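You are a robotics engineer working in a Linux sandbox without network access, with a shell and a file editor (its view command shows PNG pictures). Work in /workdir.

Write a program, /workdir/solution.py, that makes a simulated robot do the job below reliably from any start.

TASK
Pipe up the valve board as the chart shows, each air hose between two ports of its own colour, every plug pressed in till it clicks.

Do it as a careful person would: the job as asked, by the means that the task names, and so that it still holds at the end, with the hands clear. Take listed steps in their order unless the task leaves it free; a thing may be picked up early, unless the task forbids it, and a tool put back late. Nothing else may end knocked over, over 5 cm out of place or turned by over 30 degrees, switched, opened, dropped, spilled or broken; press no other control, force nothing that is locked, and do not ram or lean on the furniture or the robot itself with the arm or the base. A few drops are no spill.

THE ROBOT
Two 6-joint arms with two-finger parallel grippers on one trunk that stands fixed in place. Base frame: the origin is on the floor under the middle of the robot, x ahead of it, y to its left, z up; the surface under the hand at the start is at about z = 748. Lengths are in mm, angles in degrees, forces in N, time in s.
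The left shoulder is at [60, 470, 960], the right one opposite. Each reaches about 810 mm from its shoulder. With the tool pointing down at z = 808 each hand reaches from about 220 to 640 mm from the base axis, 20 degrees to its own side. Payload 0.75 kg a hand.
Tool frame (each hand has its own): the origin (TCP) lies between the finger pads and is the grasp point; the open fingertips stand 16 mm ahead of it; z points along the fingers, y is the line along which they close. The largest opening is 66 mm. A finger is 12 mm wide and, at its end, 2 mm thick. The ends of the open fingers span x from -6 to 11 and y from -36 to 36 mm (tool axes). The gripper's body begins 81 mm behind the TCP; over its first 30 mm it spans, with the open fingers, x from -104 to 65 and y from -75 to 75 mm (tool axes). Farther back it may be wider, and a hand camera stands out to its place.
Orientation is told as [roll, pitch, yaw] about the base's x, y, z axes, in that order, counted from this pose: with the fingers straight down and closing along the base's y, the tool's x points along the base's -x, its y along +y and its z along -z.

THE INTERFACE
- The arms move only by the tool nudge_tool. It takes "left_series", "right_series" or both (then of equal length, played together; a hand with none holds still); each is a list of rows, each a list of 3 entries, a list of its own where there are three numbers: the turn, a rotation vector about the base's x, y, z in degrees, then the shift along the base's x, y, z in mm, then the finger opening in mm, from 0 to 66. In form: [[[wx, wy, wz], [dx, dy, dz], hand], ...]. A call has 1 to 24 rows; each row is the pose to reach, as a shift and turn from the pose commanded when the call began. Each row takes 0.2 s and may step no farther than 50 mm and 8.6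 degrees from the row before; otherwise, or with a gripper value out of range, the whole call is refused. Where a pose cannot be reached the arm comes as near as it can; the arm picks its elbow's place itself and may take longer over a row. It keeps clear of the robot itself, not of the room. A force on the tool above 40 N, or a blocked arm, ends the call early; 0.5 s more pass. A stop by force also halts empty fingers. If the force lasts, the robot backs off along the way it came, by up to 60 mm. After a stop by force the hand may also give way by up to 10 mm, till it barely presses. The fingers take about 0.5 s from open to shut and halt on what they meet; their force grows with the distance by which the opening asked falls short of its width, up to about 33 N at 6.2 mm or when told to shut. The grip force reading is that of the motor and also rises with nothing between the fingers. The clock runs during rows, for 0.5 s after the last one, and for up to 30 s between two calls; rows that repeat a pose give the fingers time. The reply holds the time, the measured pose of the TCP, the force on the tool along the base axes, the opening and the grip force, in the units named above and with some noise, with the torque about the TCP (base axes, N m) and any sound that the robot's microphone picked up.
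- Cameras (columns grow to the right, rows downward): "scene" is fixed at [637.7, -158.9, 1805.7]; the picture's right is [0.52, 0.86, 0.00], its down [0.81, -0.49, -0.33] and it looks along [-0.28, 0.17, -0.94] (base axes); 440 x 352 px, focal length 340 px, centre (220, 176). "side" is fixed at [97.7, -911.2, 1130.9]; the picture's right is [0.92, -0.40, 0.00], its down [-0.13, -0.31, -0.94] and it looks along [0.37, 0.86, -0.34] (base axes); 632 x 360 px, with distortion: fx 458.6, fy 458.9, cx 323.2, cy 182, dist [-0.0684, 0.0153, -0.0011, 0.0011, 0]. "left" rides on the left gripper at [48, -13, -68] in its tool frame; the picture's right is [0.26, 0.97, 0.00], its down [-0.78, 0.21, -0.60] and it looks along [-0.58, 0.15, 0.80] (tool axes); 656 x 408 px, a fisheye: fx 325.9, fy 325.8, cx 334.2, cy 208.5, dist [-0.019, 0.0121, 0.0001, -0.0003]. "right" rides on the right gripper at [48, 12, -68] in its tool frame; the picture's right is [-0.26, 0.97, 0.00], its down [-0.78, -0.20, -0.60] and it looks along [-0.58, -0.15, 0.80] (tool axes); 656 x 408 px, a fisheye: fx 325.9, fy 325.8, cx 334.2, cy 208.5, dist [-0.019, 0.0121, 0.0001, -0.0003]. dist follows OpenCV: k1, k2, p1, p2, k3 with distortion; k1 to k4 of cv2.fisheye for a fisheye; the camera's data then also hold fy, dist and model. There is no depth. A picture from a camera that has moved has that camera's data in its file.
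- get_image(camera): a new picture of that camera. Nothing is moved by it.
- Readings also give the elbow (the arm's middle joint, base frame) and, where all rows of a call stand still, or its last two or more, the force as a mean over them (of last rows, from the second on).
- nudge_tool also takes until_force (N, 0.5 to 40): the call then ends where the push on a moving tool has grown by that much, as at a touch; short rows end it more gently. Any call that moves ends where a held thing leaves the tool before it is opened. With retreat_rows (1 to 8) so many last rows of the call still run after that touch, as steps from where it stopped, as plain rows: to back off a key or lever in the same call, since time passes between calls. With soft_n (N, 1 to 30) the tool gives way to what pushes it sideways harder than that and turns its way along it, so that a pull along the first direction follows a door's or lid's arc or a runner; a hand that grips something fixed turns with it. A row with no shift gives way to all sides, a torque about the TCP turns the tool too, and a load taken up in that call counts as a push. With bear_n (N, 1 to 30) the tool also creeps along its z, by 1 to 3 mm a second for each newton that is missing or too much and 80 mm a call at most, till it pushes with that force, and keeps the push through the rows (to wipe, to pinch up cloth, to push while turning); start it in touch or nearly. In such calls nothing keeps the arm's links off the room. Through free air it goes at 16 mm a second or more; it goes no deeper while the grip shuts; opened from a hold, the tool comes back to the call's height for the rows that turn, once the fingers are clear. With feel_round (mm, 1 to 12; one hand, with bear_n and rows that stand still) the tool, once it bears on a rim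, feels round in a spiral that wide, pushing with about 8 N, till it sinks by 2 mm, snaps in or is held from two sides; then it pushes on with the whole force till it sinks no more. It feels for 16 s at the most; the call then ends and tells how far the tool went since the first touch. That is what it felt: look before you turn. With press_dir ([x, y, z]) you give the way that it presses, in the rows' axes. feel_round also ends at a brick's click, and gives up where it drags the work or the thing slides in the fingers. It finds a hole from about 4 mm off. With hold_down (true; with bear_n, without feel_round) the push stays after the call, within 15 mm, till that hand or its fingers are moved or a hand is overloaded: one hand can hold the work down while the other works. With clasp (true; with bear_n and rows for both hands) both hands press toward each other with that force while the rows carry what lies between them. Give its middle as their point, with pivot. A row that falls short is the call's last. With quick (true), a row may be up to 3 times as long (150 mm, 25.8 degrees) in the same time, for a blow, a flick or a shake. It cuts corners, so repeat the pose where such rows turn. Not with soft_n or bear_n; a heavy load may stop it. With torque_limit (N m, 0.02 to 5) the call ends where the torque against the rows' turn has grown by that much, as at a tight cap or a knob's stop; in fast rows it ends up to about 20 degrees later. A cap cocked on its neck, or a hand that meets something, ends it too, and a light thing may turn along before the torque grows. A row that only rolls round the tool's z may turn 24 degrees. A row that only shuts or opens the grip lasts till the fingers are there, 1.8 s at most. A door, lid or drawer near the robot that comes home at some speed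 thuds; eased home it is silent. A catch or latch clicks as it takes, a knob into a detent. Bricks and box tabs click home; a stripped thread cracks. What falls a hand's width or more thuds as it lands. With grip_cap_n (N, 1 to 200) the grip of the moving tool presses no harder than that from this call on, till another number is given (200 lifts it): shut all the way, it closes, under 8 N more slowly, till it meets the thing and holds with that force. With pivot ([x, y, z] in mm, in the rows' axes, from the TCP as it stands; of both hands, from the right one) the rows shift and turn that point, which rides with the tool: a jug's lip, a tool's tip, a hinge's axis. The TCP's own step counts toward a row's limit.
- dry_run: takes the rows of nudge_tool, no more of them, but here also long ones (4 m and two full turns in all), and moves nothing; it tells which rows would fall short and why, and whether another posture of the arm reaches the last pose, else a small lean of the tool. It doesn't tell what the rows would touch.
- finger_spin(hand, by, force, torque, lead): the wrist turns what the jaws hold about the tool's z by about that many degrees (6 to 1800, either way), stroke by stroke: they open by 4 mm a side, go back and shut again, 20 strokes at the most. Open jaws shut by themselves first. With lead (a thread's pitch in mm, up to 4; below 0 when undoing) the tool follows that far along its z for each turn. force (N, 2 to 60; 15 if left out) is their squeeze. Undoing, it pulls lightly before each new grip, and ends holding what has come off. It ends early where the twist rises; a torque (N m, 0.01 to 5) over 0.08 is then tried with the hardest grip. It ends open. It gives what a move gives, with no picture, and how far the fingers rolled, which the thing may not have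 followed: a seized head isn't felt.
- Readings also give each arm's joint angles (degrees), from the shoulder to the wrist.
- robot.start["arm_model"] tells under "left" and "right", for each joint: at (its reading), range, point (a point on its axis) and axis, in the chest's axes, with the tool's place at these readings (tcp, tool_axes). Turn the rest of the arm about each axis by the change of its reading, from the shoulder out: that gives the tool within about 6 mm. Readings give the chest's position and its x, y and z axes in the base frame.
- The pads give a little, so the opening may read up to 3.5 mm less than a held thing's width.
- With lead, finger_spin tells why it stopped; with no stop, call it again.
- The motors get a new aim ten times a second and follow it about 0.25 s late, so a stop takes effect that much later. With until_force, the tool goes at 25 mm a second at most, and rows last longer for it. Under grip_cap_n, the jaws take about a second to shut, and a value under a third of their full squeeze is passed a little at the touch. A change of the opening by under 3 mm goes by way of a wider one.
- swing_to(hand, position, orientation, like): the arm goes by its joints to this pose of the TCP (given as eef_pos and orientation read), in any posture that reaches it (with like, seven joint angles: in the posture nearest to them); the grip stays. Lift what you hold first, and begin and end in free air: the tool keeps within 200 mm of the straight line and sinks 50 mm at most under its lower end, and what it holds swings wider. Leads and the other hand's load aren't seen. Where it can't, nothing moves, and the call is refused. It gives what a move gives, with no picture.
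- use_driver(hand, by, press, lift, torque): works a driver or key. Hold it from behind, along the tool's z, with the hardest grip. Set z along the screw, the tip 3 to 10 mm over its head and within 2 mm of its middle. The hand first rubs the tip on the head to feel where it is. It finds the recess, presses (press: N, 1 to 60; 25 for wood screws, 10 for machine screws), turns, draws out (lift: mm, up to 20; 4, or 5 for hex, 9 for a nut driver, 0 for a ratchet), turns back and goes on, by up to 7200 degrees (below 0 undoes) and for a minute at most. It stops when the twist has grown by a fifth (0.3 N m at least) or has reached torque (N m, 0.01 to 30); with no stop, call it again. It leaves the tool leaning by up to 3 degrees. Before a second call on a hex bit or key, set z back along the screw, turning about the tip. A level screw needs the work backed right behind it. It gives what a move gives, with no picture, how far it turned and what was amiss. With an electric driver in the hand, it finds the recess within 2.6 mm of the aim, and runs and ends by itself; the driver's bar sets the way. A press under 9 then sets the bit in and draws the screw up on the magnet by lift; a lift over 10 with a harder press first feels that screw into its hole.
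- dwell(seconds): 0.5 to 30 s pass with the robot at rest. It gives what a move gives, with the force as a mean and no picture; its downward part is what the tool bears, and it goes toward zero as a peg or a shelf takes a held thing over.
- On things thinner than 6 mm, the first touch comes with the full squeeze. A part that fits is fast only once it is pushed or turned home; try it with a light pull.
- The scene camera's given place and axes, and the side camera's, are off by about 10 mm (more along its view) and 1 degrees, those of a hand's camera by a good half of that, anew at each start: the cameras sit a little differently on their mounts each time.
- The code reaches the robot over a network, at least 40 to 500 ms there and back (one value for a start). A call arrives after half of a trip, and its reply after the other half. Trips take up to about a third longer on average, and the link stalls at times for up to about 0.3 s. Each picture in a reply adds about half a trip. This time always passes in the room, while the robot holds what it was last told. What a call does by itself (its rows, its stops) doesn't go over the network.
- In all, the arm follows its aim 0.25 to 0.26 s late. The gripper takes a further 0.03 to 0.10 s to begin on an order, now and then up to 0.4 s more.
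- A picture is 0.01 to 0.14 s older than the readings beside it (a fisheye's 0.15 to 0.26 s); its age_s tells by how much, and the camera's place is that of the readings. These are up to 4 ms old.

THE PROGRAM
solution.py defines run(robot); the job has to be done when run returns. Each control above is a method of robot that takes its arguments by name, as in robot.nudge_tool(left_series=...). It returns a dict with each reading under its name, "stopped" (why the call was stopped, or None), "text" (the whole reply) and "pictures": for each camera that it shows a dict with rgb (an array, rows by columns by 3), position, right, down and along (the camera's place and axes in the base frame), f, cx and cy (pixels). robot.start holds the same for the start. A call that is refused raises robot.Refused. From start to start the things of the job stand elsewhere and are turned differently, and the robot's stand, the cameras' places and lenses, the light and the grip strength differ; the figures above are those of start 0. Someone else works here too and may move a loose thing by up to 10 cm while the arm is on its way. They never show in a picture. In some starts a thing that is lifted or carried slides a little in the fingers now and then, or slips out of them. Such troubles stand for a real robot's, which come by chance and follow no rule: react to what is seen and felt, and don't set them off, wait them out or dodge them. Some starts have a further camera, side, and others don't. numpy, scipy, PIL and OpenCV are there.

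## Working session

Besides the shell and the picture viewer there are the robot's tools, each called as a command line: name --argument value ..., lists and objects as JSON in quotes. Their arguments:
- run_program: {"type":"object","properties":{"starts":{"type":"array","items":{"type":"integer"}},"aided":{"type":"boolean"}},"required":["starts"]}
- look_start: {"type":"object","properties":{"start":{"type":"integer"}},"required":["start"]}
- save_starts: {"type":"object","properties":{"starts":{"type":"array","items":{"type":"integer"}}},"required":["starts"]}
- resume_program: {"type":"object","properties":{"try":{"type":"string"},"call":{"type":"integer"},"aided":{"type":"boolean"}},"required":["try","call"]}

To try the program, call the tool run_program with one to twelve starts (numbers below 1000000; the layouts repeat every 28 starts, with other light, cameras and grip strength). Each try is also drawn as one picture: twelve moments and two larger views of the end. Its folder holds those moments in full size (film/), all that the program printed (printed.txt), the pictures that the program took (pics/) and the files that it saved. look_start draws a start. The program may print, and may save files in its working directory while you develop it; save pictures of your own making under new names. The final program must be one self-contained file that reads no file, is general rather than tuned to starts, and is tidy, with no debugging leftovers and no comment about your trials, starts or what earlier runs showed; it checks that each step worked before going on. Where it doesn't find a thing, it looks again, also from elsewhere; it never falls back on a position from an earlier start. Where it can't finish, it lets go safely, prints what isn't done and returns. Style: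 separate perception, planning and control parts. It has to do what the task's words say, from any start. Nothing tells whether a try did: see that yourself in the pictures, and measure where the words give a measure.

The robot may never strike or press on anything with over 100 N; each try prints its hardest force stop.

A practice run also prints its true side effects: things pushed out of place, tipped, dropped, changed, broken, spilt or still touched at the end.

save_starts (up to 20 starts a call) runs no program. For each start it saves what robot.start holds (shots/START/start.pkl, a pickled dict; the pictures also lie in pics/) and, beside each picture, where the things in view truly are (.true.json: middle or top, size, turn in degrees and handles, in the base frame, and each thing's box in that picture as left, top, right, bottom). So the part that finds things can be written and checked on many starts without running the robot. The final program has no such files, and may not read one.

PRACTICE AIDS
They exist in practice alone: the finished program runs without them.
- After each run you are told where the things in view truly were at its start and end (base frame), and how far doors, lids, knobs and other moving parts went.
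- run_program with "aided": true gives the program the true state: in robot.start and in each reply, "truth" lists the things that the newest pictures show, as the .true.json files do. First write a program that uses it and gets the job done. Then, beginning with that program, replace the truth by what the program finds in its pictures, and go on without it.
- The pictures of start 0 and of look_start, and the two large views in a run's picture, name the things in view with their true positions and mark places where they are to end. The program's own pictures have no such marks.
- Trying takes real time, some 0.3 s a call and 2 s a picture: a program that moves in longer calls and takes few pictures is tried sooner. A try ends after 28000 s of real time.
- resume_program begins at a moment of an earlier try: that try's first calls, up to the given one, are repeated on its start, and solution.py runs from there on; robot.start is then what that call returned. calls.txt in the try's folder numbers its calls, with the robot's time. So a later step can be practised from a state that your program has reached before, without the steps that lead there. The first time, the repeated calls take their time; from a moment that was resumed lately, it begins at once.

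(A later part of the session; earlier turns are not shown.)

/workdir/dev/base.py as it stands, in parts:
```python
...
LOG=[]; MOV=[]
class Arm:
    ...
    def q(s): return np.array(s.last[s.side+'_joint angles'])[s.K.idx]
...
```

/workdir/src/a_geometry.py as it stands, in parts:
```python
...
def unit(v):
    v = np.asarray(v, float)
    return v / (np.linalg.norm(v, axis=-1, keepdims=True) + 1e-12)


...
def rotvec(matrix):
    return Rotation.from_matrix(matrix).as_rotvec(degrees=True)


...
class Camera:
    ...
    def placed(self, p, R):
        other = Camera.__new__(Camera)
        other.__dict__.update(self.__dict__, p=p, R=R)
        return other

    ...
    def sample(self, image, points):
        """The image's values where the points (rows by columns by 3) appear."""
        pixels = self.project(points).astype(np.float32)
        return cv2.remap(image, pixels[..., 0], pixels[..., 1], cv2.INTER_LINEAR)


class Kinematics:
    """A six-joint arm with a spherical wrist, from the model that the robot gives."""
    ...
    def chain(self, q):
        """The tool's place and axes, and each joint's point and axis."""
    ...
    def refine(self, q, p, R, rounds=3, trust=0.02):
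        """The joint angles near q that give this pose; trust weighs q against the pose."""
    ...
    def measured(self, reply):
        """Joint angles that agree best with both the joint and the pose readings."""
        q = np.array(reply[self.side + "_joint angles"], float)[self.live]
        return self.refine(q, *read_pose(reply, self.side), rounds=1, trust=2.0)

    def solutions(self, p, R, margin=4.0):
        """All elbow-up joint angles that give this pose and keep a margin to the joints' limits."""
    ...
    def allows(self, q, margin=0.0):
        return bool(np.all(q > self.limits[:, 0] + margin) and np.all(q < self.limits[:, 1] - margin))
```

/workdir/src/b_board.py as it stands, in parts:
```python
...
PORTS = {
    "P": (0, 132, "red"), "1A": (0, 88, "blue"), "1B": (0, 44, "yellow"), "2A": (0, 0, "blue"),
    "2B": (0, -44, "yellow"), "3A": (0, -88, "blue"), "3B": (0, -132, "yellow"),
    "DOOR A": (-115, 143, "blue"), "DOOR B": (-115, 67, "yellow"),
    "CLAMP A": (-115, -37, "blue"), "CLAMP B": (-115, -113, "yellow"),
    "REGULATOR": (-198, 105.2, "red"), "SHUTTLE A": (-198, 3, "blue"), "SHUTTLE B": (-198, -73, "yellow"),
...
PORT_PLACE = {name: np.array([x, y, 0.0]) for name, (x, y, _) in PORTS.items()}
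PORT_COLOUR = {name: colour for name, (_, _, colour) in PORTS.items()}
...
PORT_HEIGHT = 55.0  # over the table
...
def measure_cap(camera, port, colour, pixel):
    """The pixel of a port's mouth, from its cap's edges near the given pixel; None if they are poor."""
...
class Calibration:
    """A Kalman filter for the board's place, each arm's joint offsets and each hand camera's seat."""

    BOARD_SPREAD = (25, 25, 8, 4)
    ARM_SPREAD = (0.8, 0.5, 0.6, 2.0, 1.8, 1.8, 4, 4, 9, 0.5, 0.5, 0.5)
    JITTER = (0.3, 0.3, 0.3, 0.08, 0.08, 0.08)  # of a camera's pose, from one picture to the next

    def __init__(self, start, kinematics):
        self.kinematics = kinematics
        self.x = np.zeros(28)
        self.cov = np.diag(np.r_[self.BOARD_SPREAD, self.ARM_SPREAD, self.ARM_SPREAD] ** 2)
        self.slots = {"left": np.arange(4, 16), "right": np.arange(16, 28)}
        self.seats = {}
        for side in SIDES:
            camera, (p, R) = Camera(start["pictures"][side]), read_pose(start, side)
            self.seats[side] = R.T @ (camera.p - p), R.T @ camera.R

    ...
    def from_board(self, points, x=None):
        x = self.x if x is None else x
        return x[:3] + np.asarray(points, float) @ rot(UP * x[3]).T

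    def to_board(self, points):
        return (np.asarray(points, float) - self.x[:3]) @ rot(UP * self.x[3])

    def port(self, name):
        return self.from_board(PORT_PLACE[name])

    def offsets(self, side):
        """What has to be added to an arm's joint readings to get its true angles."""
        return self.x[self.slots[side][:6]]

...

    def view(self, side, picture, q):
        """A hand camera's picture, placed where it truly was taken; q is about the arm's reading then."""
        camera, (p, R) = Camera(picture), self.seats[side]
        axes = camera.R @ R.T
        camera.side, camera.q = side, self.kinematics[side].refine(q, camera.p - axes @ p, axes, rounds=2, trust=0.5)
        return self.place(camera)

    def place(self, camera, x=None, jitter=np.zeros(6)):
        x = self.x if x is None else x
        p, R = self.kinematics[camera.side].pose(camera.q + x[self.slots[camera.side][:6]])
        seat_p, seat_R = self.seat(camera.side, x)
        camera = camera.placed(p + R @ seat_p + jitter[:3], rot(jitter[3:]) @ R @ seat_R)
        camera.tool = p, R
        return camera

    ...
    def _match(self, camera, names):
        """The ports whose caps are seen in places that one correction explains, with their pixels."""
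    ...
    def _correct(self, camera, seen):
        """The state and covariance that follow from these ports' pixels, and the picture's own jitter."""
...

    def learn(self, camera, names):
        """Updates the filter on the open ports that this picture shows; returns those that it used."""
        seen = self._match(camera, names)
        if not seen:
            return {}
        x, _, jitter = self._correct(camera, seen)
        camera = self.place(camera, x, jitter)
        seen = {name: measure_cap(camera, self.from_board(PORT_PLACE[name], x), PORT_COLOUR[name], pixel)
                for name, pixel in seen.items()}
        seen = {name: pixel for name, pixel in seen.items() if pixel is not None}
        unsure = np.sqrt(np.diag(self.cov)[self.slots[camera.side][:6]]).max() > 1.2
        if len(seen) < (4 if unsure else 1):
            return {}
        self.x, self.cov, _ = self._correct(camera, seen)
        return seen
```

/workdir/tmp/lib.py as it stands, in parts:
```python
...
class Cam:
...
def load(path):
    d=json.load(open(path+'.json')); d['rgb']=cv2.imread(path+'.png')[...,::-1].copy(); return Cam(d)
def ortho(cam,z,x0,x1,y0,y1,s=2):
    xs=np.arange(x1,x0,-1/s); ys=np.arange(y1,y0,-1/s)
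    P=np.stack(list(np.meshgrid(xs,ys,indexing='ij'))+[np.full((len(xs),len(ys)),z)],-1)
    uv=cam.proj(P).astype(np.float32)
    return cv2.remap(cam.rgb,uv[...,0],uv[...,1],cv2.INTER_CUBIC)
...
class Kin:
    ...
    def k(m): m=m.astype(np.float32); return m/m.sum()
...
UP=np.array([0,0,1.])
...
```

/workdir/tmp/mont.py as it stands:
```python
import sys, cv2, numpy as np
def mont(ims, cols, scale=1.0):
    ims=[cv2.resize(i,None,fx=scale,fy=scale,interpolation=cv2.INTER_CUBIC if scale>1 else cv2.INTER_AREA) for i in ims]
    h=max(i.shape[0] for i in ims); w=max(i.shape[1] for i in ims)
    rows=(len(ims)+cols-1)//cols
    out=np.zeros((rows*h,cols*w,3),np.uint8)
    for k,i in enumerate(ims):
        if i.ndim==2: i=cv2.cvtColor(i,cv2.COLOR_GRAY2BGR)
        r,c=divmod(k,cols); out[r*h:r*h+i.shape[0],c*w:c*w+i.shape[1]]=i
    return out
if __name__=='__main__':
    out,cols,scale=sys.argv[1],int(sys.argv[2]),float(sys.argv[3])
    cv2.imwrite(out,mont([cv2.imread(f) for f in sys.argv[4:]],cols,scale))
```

View /workdir/tmp/a.png

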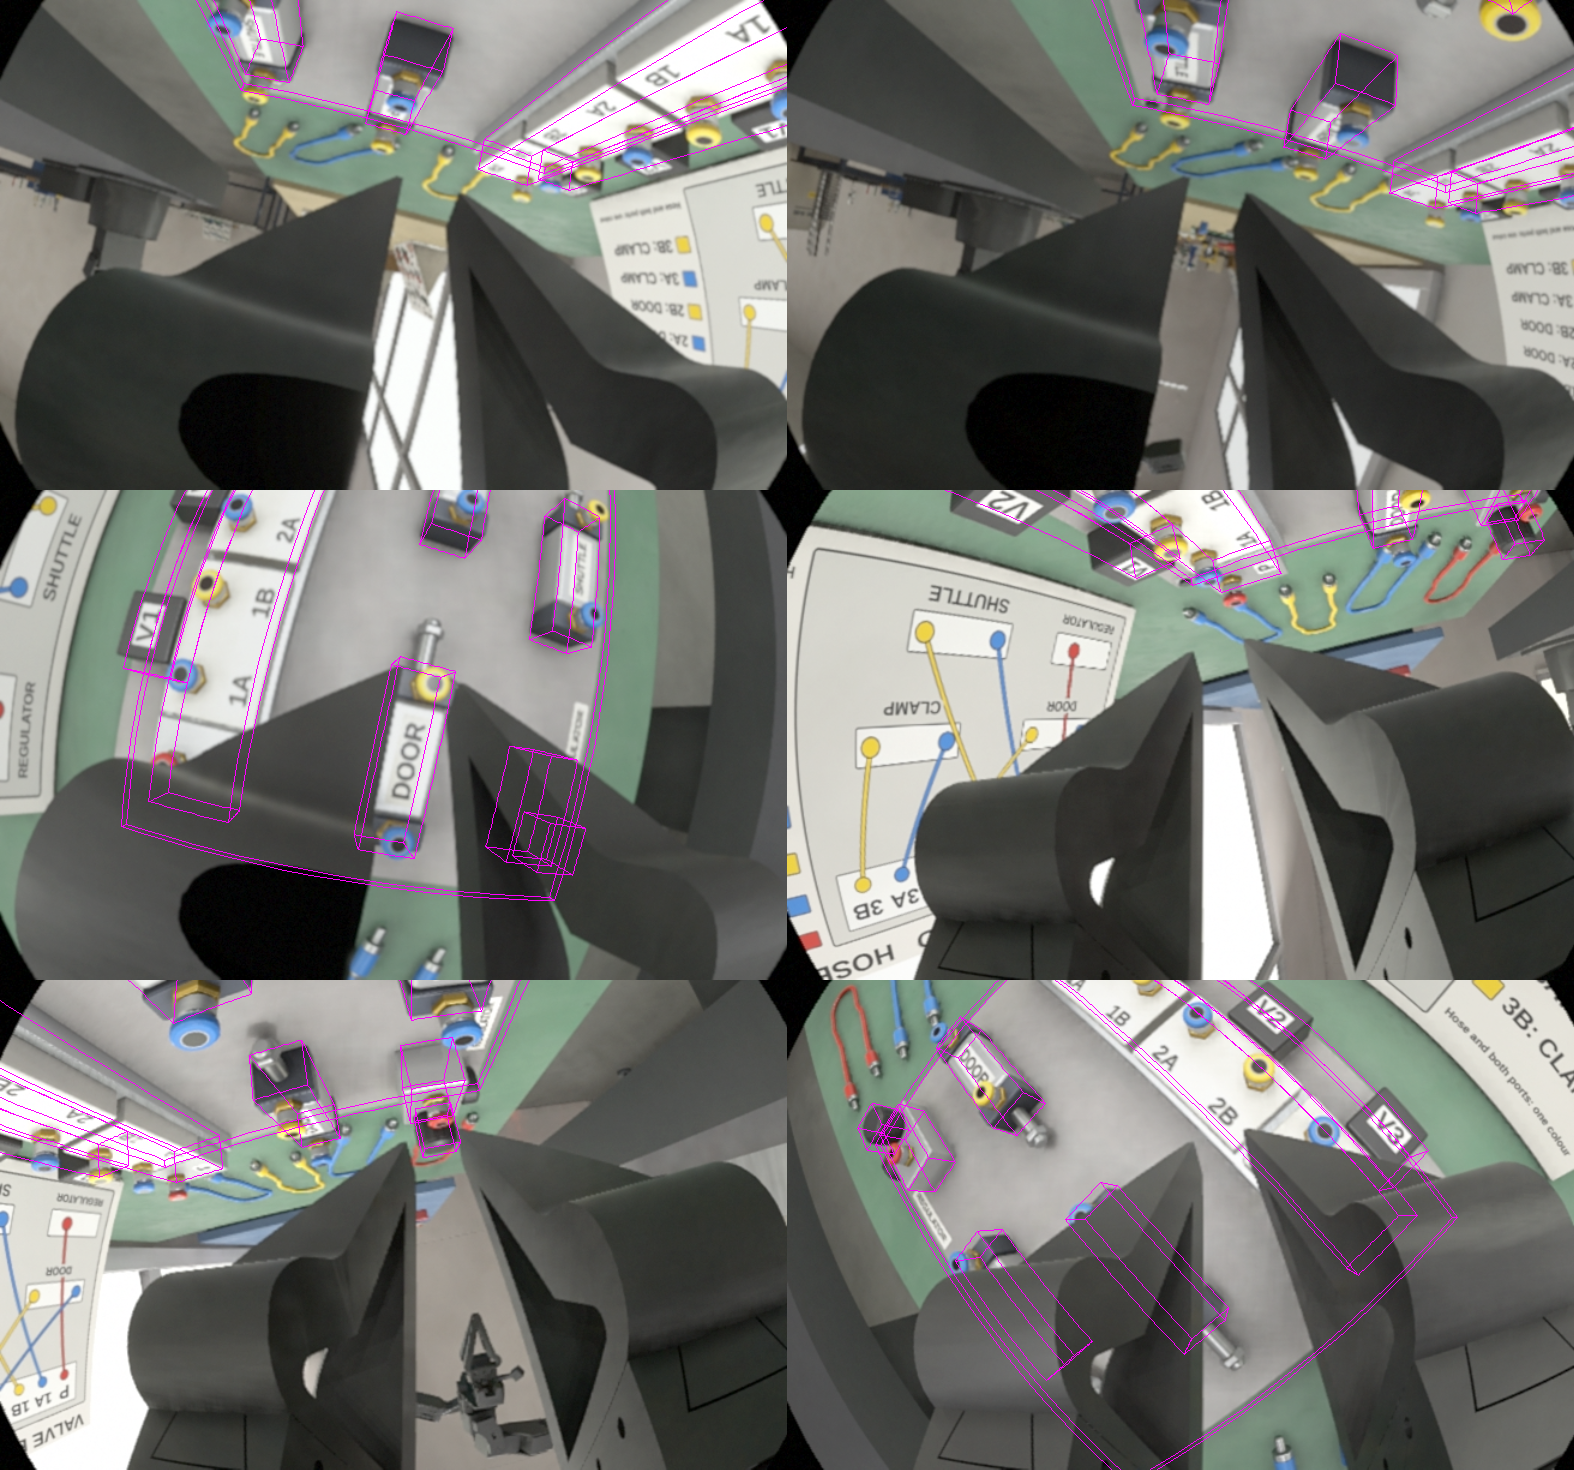

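```bash
cd /workdir; cat > tmp/t5.py <<'E'
import pickle,time,sys
for f in('a_geometry','b_board'): exec(open(f'src/{f}.py').read())
sys.path.insert(0,'tmp'); from mont import mont
cal=pickle.load(open('tmp/cal6.pkl','rb')); ims=[]
for st in (14,5,12):
  S=pickle.load(open(f'shots/{st}/start.pkl','rb'))
  K={s:Kinematics(S,s) for s in SIDES}; C=Calibration(S,K); C.x,C.cov=cal[st]
  for side in SIDES:
    v=C.view(side,S['pictures'][side],K[side].measured(S)); p,R=v.tool
    for sg in(1,-1):
        z,x=np.meshgrid(np.arange(25,-70,-0.25),np.arange(-40,40,0.25),indexing='ij'); P=p+np.stack([x,0*x+sg*33,z],-1)@R.T
        im=(255*(v.sample(v.rgb,P)[...,::-1]/255.)**0.55).astype(np.uint8)
        for zz in(16,0,-20,-40,-60): cv2.line(im,(0,int((25-zz)*4)),(319,int((25-zz)*4)),(255,0,255),1)
        for xx in(-20,0,20): cv2.line(im,(int((xx+40)*4),0),(int((xx+40)*4),379),(255,0,255),1)
        ims.append(im)
cv2.imwrite('tmp/a.png',mont(ims,4))
E
python3 tmp/t5.py
```

```text
(no output)
```

View /workdir/tmp/a.png

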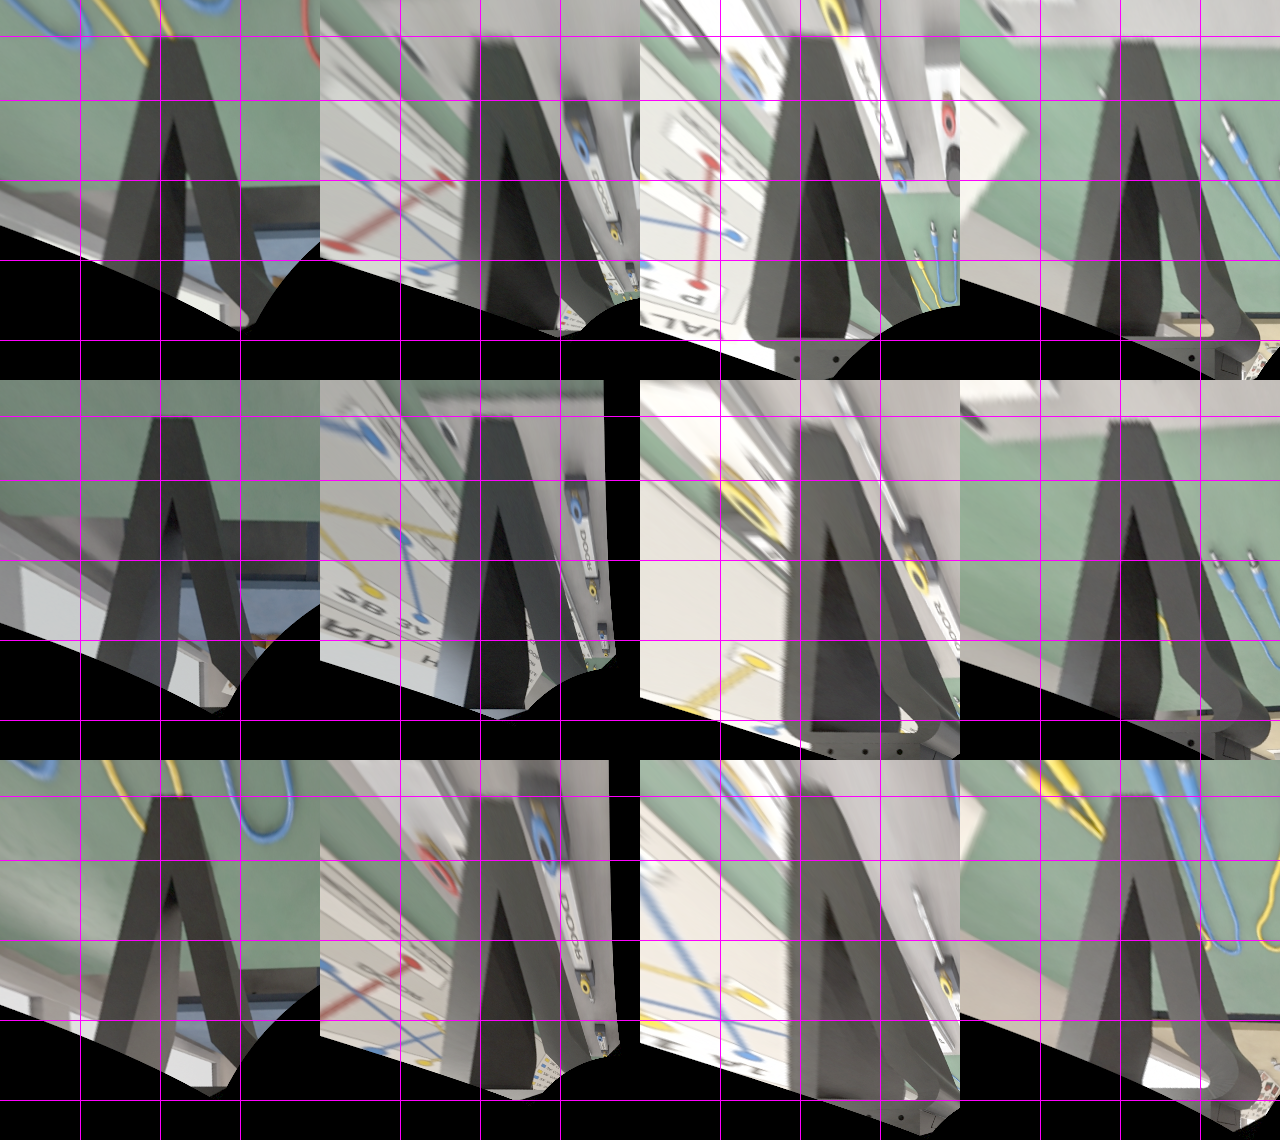

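```bash
cd /workdir; cat > tmp/t6.py <<'E'
import sys; sys.path.insert(0,'tmp')
from lib import *
from mont import mont
ims=[]
for st in (0,1,2,4,6,7,9,10,11,13,15,16):
    S=pickle.load(open(f'shots/{st}/start.pkl','rb')); c=Cam(S['pictures']['scene'])
    o=ortho(c,742,100,950,-600,600,0.42)[...,::-1].copy()
    for x in(300,500,700): cv2.line(o,(0,int((950-x)*.42)),(8,int((950-x)*.42)),(255,0,255),2)
    cv2.putText(o,str(st),(10,20),0,0.7,(255,255,255),2); ims.append(o)
cv2.imwrite('tmp/a.png',mont(ims,3))
E
python3 tmp/t6.py
```

```text
(no output)
```

View /workdir/tmp/a.png

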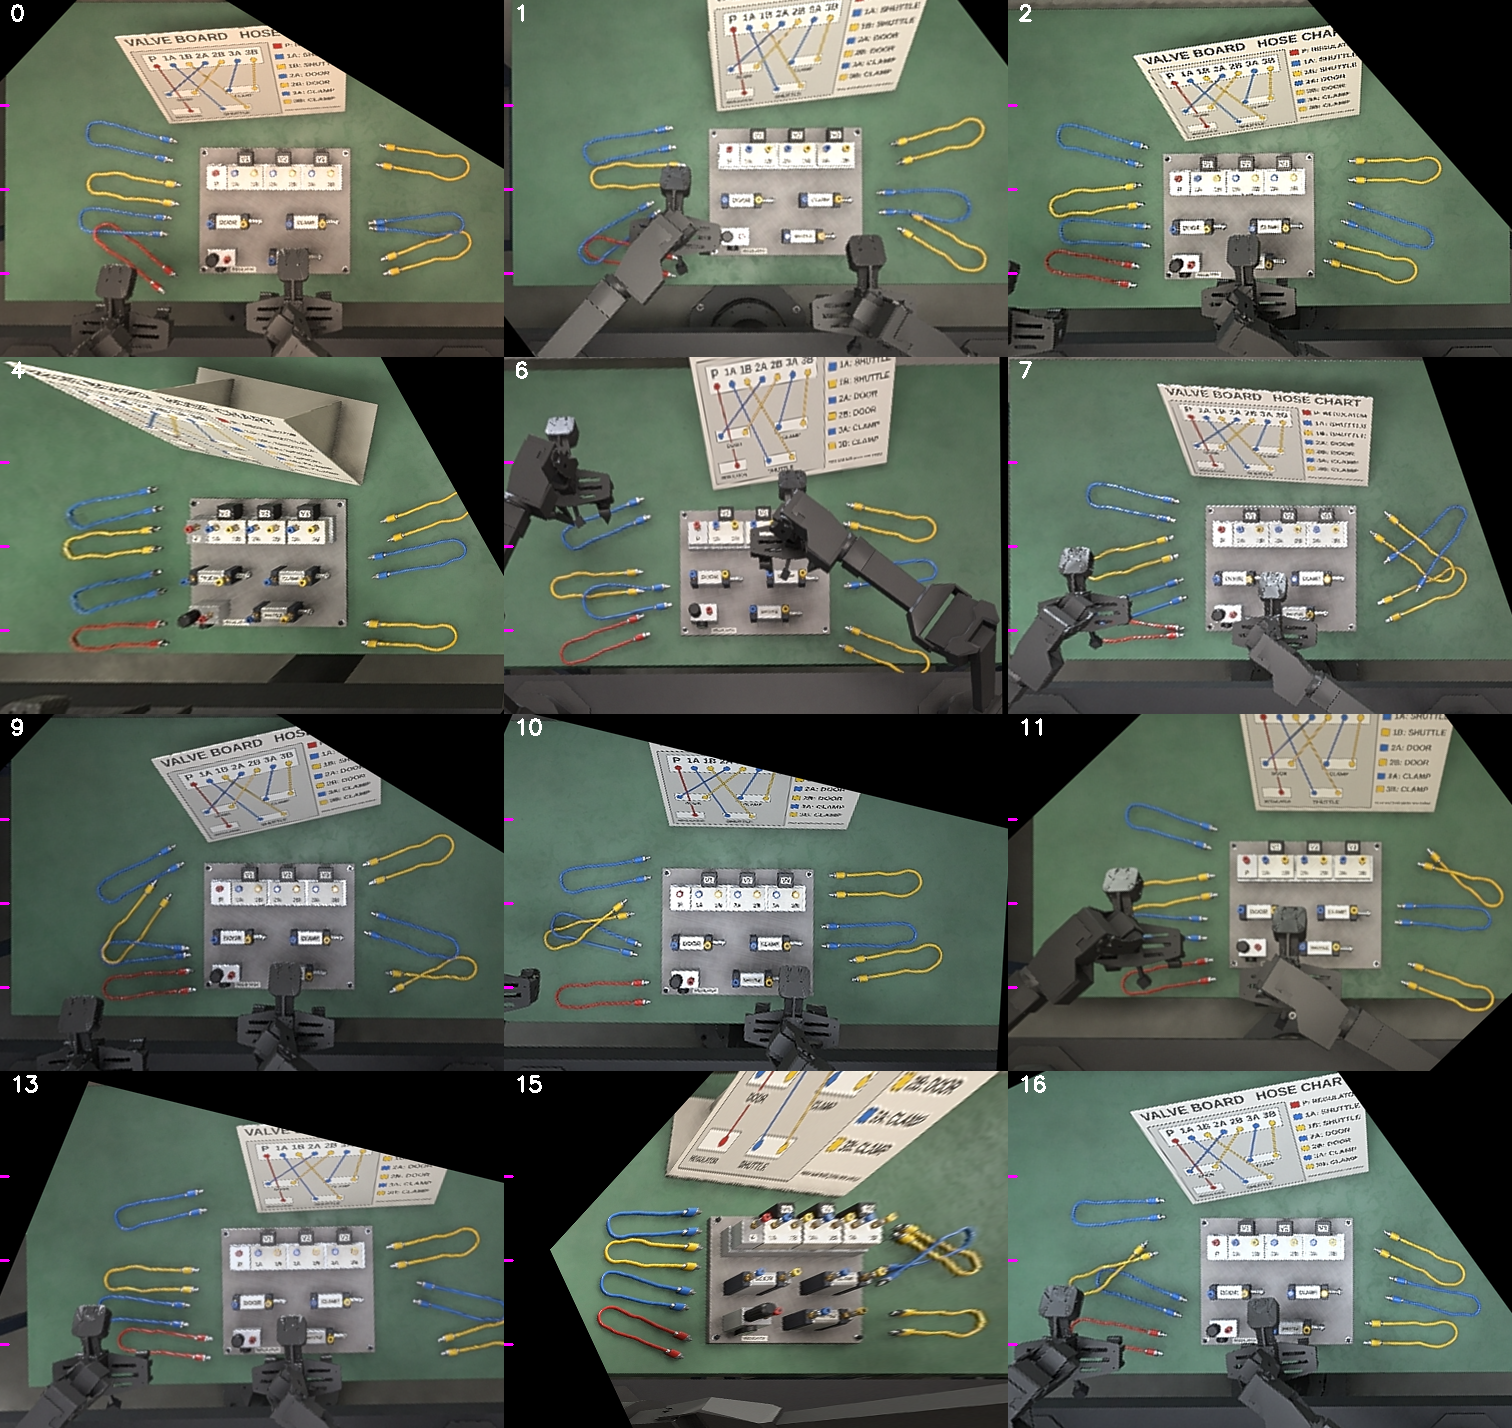

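```bash
cd /workdir; cat > tmp/an6i.py <<'E'
import pickle,time,sys,re
for f in('a_geometry',): exec(open(f'src/{f}.py').read())
np.set_printoptions(precision=2,suppress=True,linewidth=200)
def torque(K,q,masses=(1,0.8,0.9)):
    p,R,P,A=K.chain(q); t=np.zeros(6)
    for x,m,f in zip([(P[1]+P[2])/2,(P[2]+P[4])/2,p-R[:,2]*110],masses,[1,2,5]):
        for j in range(f+1): t[j]+=A[j]@np.cross((x-P[j])/1000,[0,0,-9.81*m])
    return t
rows=[]
for st in (3,5,8,14,22,23):
    S=pickle.load(open(f'shots/{st}/start.pkl','rb')); LOG,MOV=pickle.load(open(f'runs/006_start{st}/log.pkl','rb'))
    K={s:Kinematics(S,s) for s in SIDES}
    for b in MOV:
        s=b[0]; k=K[s]; q=k.measured(b[3]); qc=k.refine(q,b[1],b[2]); p,R,P,A=k.chain(q)
        tau=np.cross(A,p-P)@np.array(b[3][s+'_contact_force'])/1000+A@np.array(b[3][s+'_torque'])
        if np.abs(qc-q).max()<4 and abs(q[4])>20: rows.append((st,qc-q,tau,torque(k,q)))
st,lag,tau,tq=map(np.array,zip(*rows))
for j in range(6):
    A=np.c_[lag[:,j],tq[:,j],np.ones(len(lag))]; c=np.linalg.lstsq(A,tau[:,j],rcond=1e-4)[0]
    B=np.c_[tau[:,j],tq[:,j],np.ones(len(lag))]; d=np.linalg.lstsq(B,lag[:,j],rcond=1e-4)[0]
    print(j+1,'tau=',c,'res',(tau[:,j]-A@c).std().round(3),'tau sd',tau[:,j].std().round(3),'| lag=',d,(lag[:,j]-B@d).std().round(3),[np.polyfit(tau[st==s,j],lag[st==s,j],1)[0].round(2) for s in np.unique(st)])
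E
python3 tmp/an6i.py
```

```text
1 tau= [-0.33  0.    0.1 ] res 0.745 tau sd 0.746 | lag= [-0.01  0.    0.02] 0.146 [np.float64(-0.02), np.float64(-0.03), np.float64(-0.02), np.float64(-0.0), np.float64(0.0), np.float64(-0.02)]
2 tau= [-1.85  0.03 -2.6 ] res 1.361 tau sd 2.297 | lag= [-0.35  0.02 -1.37] 0.593 [np.float64(-0.36), np.float64(-0.33), np.float64(-0.36), np.float64(-0.35), np.float64(-0.36), np.float64(-0.34)]
3 tau= [-4.79 -0.8   1.3 ] res 1.501 tau sd 2.562 | lag= [-0.14 -0.2   0.45] 0.254 [np.float64(-0.14), np.float64(-0.15), np.float64(-0.13), np.float64(-0.14), np.float64(-0.12), np.float64(-0.14)]
4 tau= [-0.25 -0.4  -0.  ] res 0.416 tau sd 0.426 | lag= [-0.15 -0.98  0.04] 0.328 [np.float64(-0.08), np.float64(-0.08), np.float64(-0.09), np.float64(-0.14), np.float64(0.02), np.float64(-0.16)]
5 tau= [ 0.45 -0.79 -0.15] res 1.422 tau sd 1.435 | lag= [ 0.02 -0.56 -0.04] 0.28 [np.float64(0.01), np.float64(0.06), np.float64(0.02), np.float64(0.01), np.float64(0.01), np.float64(0.03)]
6 tau= [0.01 8.28 0.  ] res 0.061 tau sd 0.061 | lag= [  0.33 -71.67   0.01] 0.36 [np.float64(1.11), np.float64(0.65), np.float64(-0.1), np.float64(0.56), np.float64(-0.44), np.float64(0.45)]
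```

```bash
cd /workdir; python3 - <<'E'
s=open('src/b_board.py').read()
s=s.replace('''    ARM_SPREAD = (0.8, 0.5, 0.6, 2.0, 1.8, 1.8, 4, 4, 9, 0.5, 0.5, 0.5)
''','''    # Six joint offsets, the camera's shift and turn, the arm's foot's shift and lean.
    ARM_SPREAD = (0.8, 0.5, 0.6, 2.0, 1.8, 1.8, 4, 4, 9, 0.5, 0.5, 0.5, 1.5, 1.5, 1.0, 0.3, 0.3)
''')
s=s.replace('self.x = np.zeros(28)','self.x = np.zeros(38)').replace('np.arange(4, 16), "right": np.arange(16, 28)','np.arange(4, 21), "right": np.arange(21, 38)')
a=s.index('    def offsets(self, side):'); b=s.index('    def view(self')
s=s[:a]+'''    def _foot(self, side, x):
        error, shoulder = x[self.slots[side][12:]], self.kinematics[side].pivots[1]
        lean = rot([error[3], error[4], 0])
        return shoulder + error[:3] - lean @ shoulder, lean

    def tool(self, side, q, x=None):
        """The tool's true place and axes at these joint readings."""
        x = self.x if x is None else x
        p, R = self.kinematics[side].pose(q + x[self.slots[side][:6]])
        shift, lean = self._foot(side, x)
        return shift + lean @ p, lean @ R

    def readings_for(self, side, p, R, near=None):
        """The joint readings at which the tool truly has this pose: all there are, or the one near some."""
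        shift, lean = self._foot(side, self.x)
        kinematics, offsets = self.kinematics[side], self.x[self.slots[side][:6]]
        p, R = lean.T @ (p - shift), lean.T @ R
        if near is not None:
            return kinematics.refine(near + offsets, p, R) - offsets
        return [q - offsets for q in kinematics.solutions(p, R, margin=0) if kinematics.allows(q - offsets, 4)]

    def seat(self, side, x=None):
        """A hand camera's true place and axes in its tool's frame."""
        error = (self.x if x is None else x)[self.slots[side][6:12]]
        p, R = self.seats[side]
        return p + R @ error[:3], R @ rot(error[3:])

'''+s[b:]
s=s.replace('''        x = self.x if x is None else x
        p, R = self.kinematics[camera.side].pose(camera.q + x[self.slots[camera.side][:6]])
        seat_p, seat_R = self.seat(camera.side, x)
        camera = camera.placed(p + R @ seat_p + jitter[:3], rot(jitter[3:]) @ R @ seat_R)
        camera.tool = p, R
        return camera
''','''        p, R = self.tool(camera.side, camera.q, x)
        seat_p, seat_R = self.seat(camera.side, x)
        camera = camera.placed(p + R @ seat_p + jitter[:3], rot(jitter[3:]) @ R @ seat_R)
        axes = camera.R @ seat_R.T
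        camera.tool = camera.p - axes @ seat_p, axes
        return camera
''')
a=s.index('    def learn(self')
s=s[:a]+'''    def learn(self, camera, names):
        """Updates the filter on these open ports; returns the picture placed anew, with the ports that it showed."""
        seen = self._match(camera, names)
        if seen:
            x, _, jitter = self._correct(camera, seen)
            seen = {name: measure_cap(self.place(camera, x, jitter), self.from_board(PORT_PLACE[name], x),
                                      PORT_COLOUR[name], pixel) for name, pixel in seen.items()}
            seen = {name: pixel for name, pixel in seen.items() if pixel is not None}
        unsure = np.sqrt(np.diag(self.cov)[self.slots[camera.side][:6]]).max() > 1.2
        jitter = np.zeros(6)
        if len(seen) >= (4 if unsure else 1):
            self.x, self.cov, jitter = self._correct(camera, seen)
        else:
            seen = {}
        camera = self.place(camera, self.x, jitter)
        camera.ports = list(seen)
        return camera
'''
open('src/b_board.py','w').write(s)
E
cat > src/d_plan.py <<'E'


# ======================================================================================
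# Planning
# ======================================================================================

# What stands on the board, in its axes: x from, x to, y from, y to, top.
BOARD_BOXES = np.array([
    (-250, 45, -185, 185, -47), (-42, 14, -155, 155, -19), (14, 42, -135, 90, -20),
    (-131, -99, 55, 155, -19), (-121, -109, 18, 55, -28), (-131, -99, -125, -25, -19), (-121, -109, -162, -125, -28),
    (-214, -182, -85, 15, -19), (-204, -192, -122, -85, -28), (-230, -180, 88, 152, -17), (-212, -184, 119, 148, 13),
] + [(x - 8, x + 8, y - 8, y + 8, 0) for x, y, _ in PORTS.values()], float)
PLUG_STAND = 32.0  # how far a seated plug stands over its port


def hand_spheres(side, width):
    """The gripper as spheres in the tool's frame: x, y, z and radius; the fingers' come first."""
    spheres = []
    for sign, z in itertools.product((1, -1), (14.5, 8, 0, -10, -22, -38, -55)):
        half, radius = 5 + 0.235 * (16 - z), 1 + 0.165 * (16 - z)
        spheres += [(3 + k * (half - radius), sign * (width / 2 + radius), z, radius) for k in (-1, 1)]
    spheres += [(0, sign * (width / 2 + 12), -70, 20) for sign in (1, -1)]
    spheres += [(x, y, -94, 16) for x in (-16, 16) for y in (-58, -30, 0, 30, 58)]
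    spheres += [(0, 0, z, 36) for z in (-125, -160, -195)]
    lens = -14 if side == "left" else 14
    spheres += [(54, lens, -76, 16), (35, lens, -92, 10), (-80, 0, -100, 27), (-50, 0, -118, 18)]
    return np.array(spheres, float)


FINGER_SPHERES = 28


def box_distance(points, boxes):
    """Each point's distance from the nearest of the boxes, which stand on the table."""
    x, y, z = points.T[:, :, None]
    gaps = np.stack([np.maximum(boxes[:, 0] - x, x - boxes[:, 1]), np.maximum(boxes[:, 2] - y, y - boxes[:, 3]),
                     z - boxes[:, 4]])
    return (np.linalg.norm(np.maximum(gaps, 0), axis=0) + np.minimum(gaps.max(axis=0), 0)).min(axis=1)


class Room:
    """What the arms have to keep clear of."""

    def __init__(self, calibration):
        self.calibration = calibration
        self.seated = set()
        self.arms = {}

    def arm_spheres(self, side, q, width):
        p, R = self.calibration.tool(side, q)
        hand = hand_spheres(side, width)
        _, _, elbow, _, wrist, _ = self.calibration.kinematics[side].chain(q)[2]
        forearm = np.c_[np.linspace(wrist, elbow, 6)[1:], np.full(5, 38.0)]
        return np.vstack([np.c_[p + hand[:, :3] @ R.T, hand[:, 3]], forearm])

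    def distance(self, points):
        """Each point's distance from the table, the board with its seated plugs, and the chart."""
        points = self.calibration.to_board(points)
        plugs = [(x - 7, x + 7, y - 7, y + 7, PLUG_STAND) for x, y, _ in map(PORTS.get, self.seated)]
        height = points[:, 2] + PORT_HEIGHT
        chart = np.max([75 + 0.3 * height - points[:, 0], np.abs(points[:, 1]) - 170, height - 260], axis=0)
        return np.min([box_distance(points, np.vstack([BOARD_BOXES] + plugs)), height, chart], axis=0)

    def gaps(self, side, q, width):
        """The clearance of each of an arm's spheres, from the room and from the other arm."""
        spheres = self.arm_spheres(side, q, width)
        gaps = self.distance(spheres[:, :3])
        for other, arm in self.arms.items():
            if other != side:
                others = self.arm_spheres(other, arm.q, arm.width)[FINGER_SPHERES - 4:]
                apart = np.linalg.norm(spheres[:, None, :3] - others[:, :3], axis=-1) - others[:, 3]
                gaps = np.minimum(gaps, apart.min(axis=1) - 25)
        return gaps - spheres[:, 3]


def joint_line(q0, q1, step=6.0):
    return list(np.linspace(q0, q1, int(np.abs(q1 - q0).max() / step) + 2)[1:])


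def wrist_cost(q):
    """How awkward a posture is: near the wrist's singularity it is hard to steer."""
    return max(0, 28 - q[4]) ** 2 / 8 + max(0, abs(q[3]) - 95) / 4 + max(0, 25 - q[2]) / 2


def postures(calibration, side, p, R):
    """The joint readings for a pose, with the wrist bent the usual way."""
    return [q for q in calibration.readings_for(side, p, R) if q[4] > 14]


def plan_route(room, side, q0, q1, width, margin=25.0):
    """Joint waypoints from one posture to another that keep clear of the room; None if there are none."""
    calibration = room.calibration

    def raised(q, height):
        p, R = calibration.tool(side, q)
        if height == 0:
            return q
        for lean in (0, 0.3, 0.6):
            back = calibration.kinematics[side].pivots[1] - p
            found = postures(calibration, side, p + UP * height + unit(back) * height * lean, R)
            if found and np.abs(found[0] - q).max() < 70:
                return found[0]
        return q + np.array([0, -height / 9, 0, 0, 0, 0])

    def clearance(q):
        return room.gaps(side, q, width).min()

    first, last = clearance(q0), clearance(q1)
    for up, down in sorted(itertools.product((0, 50, 110, 180), repeat=2), key=sum):
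        corners = [q0, raised(q0, up), raised(q1, down), q1]
        path = [q for a, b in zip(corners, corners[1:]) for q in joint_line(a, b)]
        if all(clearance(q) > min(margin, first - 2 + 0.3 * np.abs(q - q0).max(), last - 2 + 0.3 * np.abs(q - q1).max())
               for q in path):
            return corners[1:]
    return None
E
cat > src/e_control.py <<'E'


# ======================================================================================
# Control
# ======================================================================================

class Trouble(Exception):
    """A step didn't work."""


class Arm:
    """Moves one arm to true poses, making up for its calibration and for its joints' friction and sag."""

    def __init__(self, robot, side, room):
        self.robot, self.side, self.room, self.calibration = robot, side, room, room.calibration
        self.kinematics = self.calibration.kinematics[side]
        self.width = 66.0
        self._take(robot.start)
        self.command = self.q.copy()
        room.arms[side] = self

    def _take(self, reply):
        self.reply = reply
        self.q = self.kinematics.measured(reply)

    @property
    def pose(self):
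        return self.calibration.tool(self.side, self.q)

    @property
    def opening(self):
        return self.reply[self.side + "_width"]

    def wake(self):
        """Makes the commanded pose a known one."""
        p, R = self.kinematics.pose(self.q)
        orientation = Rotation.from_matrix(R @ np.diag([-1.0, 1.0, -1.0])).as_euler("xyz", degrees=True)
        self.command = self.kinematics.refine(self.q, p + 15 * UP, R)
        self._take(self.robot.swing_to(hand=self.side, position=(p + 15 * UP).tolist(), orientation=orientation.tolist()))

    def _lag_band(self, q):
        """By how much each joint's command leads its reading when it turns backward, and when forward."""
        p, R, pivots, hinges = self.kinematics.chain(q)
        loads = ((1, (pivots[1] + pivots[2]) / 2, 9.8), (2, (pivots[2] + pivots[4]) / 2, 7.8), (5, p - 110 * R[:, 2], 8.8))
        torque = np.zeros(6)
        for last, centre, weight in loads:
            torque[:last + 1] += np.sum(hinges * np.cross(centre - pivots, -UP * weight), axis=1)[:last + 1] / 1000
        low = np.array([0, -0.32, -0.2, -0.8, -0.4, 0]) * torque - [0.12, 0, 0.02, 0.2, 0.22, 0.2]
        high = np.array([0, -0.033, -0.08, -0.8, -0.4, 0]) * torque + [0.12, 0, 0.37, 0.2, 0.16, 0.2]
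        return np.minimum(low, high), np.maximum(low, high)

    def _commands(self, path):
        """The commands that make the joints follow this path."""
        q, lag, commands = self.q, self.command - self.q, []
        for goal in path:
            low, high = self._lag_band(goal)
            share, lag = np.clip((goal - q) / 0.12, -1, 1), np.clip(lag, low, high)
            lag = lag + np.abs(share) * (np.where(share > 0, high, low) - lag)
            q = goal
            commands.append(q + lag)
        return commands

    def send(self, commands, width=None, hold=0, **options):
        """Plays joint commands as rows; returns why the robot stopped, or None."""
        self.width = self.width if width is None else float(width)
        rows, last = [], self.command
        for command in commands:
            (p0, R0), (p1, R1) = self.kinematics.pose(last), self.kinematics.pose(command)
            count = int(max(np.linalg.norm(p1 - p0) / 44, np.linalg.norm(rotvec(R1 @ R0.T)) / 7.8,
                            np.abs(command - last).max() / 12)) + 1
            rows += list(np.linspace(last, command, count + 1)[1:])
            last = command
        rows += [last] * hold
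        for chunk in np.array_split(np.array(rows), -(-len(rows) // 24)):
            p0, R0 = self.kinematics.pose(self.command)
            series = [[rotvec(R @ R0.T).tolist(), (p - p0).tolist(), self.width] for p, R in map(self.kinematics.pose, chunk)]
            self._take(self.robot.nudge_tool(**{self.side + "_series": series}, **options))
            self.command = chunk[-1]
            if self.reply["stopped"] or "commanded pose is now" in self.reply["text"]:
                self.command = self.q.copy()
                return self.reply["stopped"] or "fell short"
        return None

    def follow(self, corners, width=None, speed=1.0, hold=0):
        """Goes through joint waypoints, gently at both ends."""
        corners = np.array([self.q] + list(corners))
        fine = np.vstack([corners[:1]] + [joint_line(a, b, 4.0) for a, b in zip(corners, corners[1:])])
        poses = [self.kinematics.pose(q) for q in fine]
        steps = [max(np.linalg.norm(p1 - p0) / 36, np.linalg.norm(rotvec(R1 @ R0.T)) / 7.2, np.abs(b - a).max() / 10, 1e-6)
                 for (p0, R0), (p1, R1), a, b in zip(poses, poses[1:], fine, fine[1:])]
        along = np.r_[0, np.cumsum(steps)]
        pace = np.ones(int(along[-1] / speed + 1.3) + (along[-1] > 1.5 * speed))
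        pace[[0, -1]] = 0.4
        marks = np.cumsum(pace) / pace.sum() * along[-1]
        path = np.array([np.interp(marks, along, joint) for joint in fine.T]).T
        return self.send(self._commands(path), width, hold)

    def travel(self, q, width=None, speed=1.0, hold=0, margin=25.0):
        """Goes to a posture by a planned route."""
        route = plan_route(self.room, self.side, self.q, q, self.width if width is None else width, margin)
        if route is None:
            raise Trouble(f"the {self.side} arm found no clear way")
        stopped = self.follow(route, width, speed, hold)
        if stopped:
            raise Trouble(stopped)

    def line(self, p, R=None, width=None, step=12.0, hold=0, **options):
        """Takes the tool straight to a true pose, so many mm to the row."""
        p0, R0 = self.pose
        turn = np.zeros(3) if R is None else rotvec(R @ R0.T)
        count = int(max(np.linalg.norm(p - p0) / step, np.linalg.norm(turn) / 5)) + 1
        path = [self.q]
        for share in np.arange(1, count + 1) / count:
            path.append(self.calibration.readings_for(self.side, p0 + share * (p - p0), rot(share * turn) @ R0, path[-1]))
            if not self.kinematics.allows(path[-1]) or np.abs(path[-1] - path[-2]).max() > 25:
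                raise Trouble(f"the {self.side} arm can't go straight there")
        return self.send(self._commands(path[1:]), width, hold, **options)

    def grip(self, width, rows=3, **options):
        return self.send([self.command] * rows, width, **options)

    def look(self):
        """A picture from this hand's camera, at rest."""
        picture = self.robot.get_image(camera=self.side)["pictures"][self.side]
        return self.calibration.view(self.side, picture, self.q)
E
```

```text
(no output)
```

```bash
cd /workdir; python3 - <<'E'
import cv2,sys,glob
sys.path.insert(0,'tmp')
from mont import mont
import numpy as np
fs=['runs/005_start0/pics/040_left.png','runs/005_start0/pics/055_left.png']+sorted(glob.glob('runs/004_start17/pics/*_left.png'))[-3:]+sorted(glob.glob('runs/004_start0/pics/*_left.png'))[-4:-1]
print(fs)
cv2.imwrite('tmp/a.png',mont([cv2.imread(f)[50:280,270:430] for f in fs],4,2.5))
E
```

```text
['runs/005_start0/pics/040_left.png', 'runs/005_start0/pics/055_left.png', 'runs/004_start17/pics/028_left.png', 'runs/004_start17/pics/032_left.png', 'runs/004_start17/pics/038_left.png', 'runs/004_start0/pics/024_left.png', 'runs/004_start0/pics/027_left.png', 'runs/004_start0/pics/031_left.png']
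```

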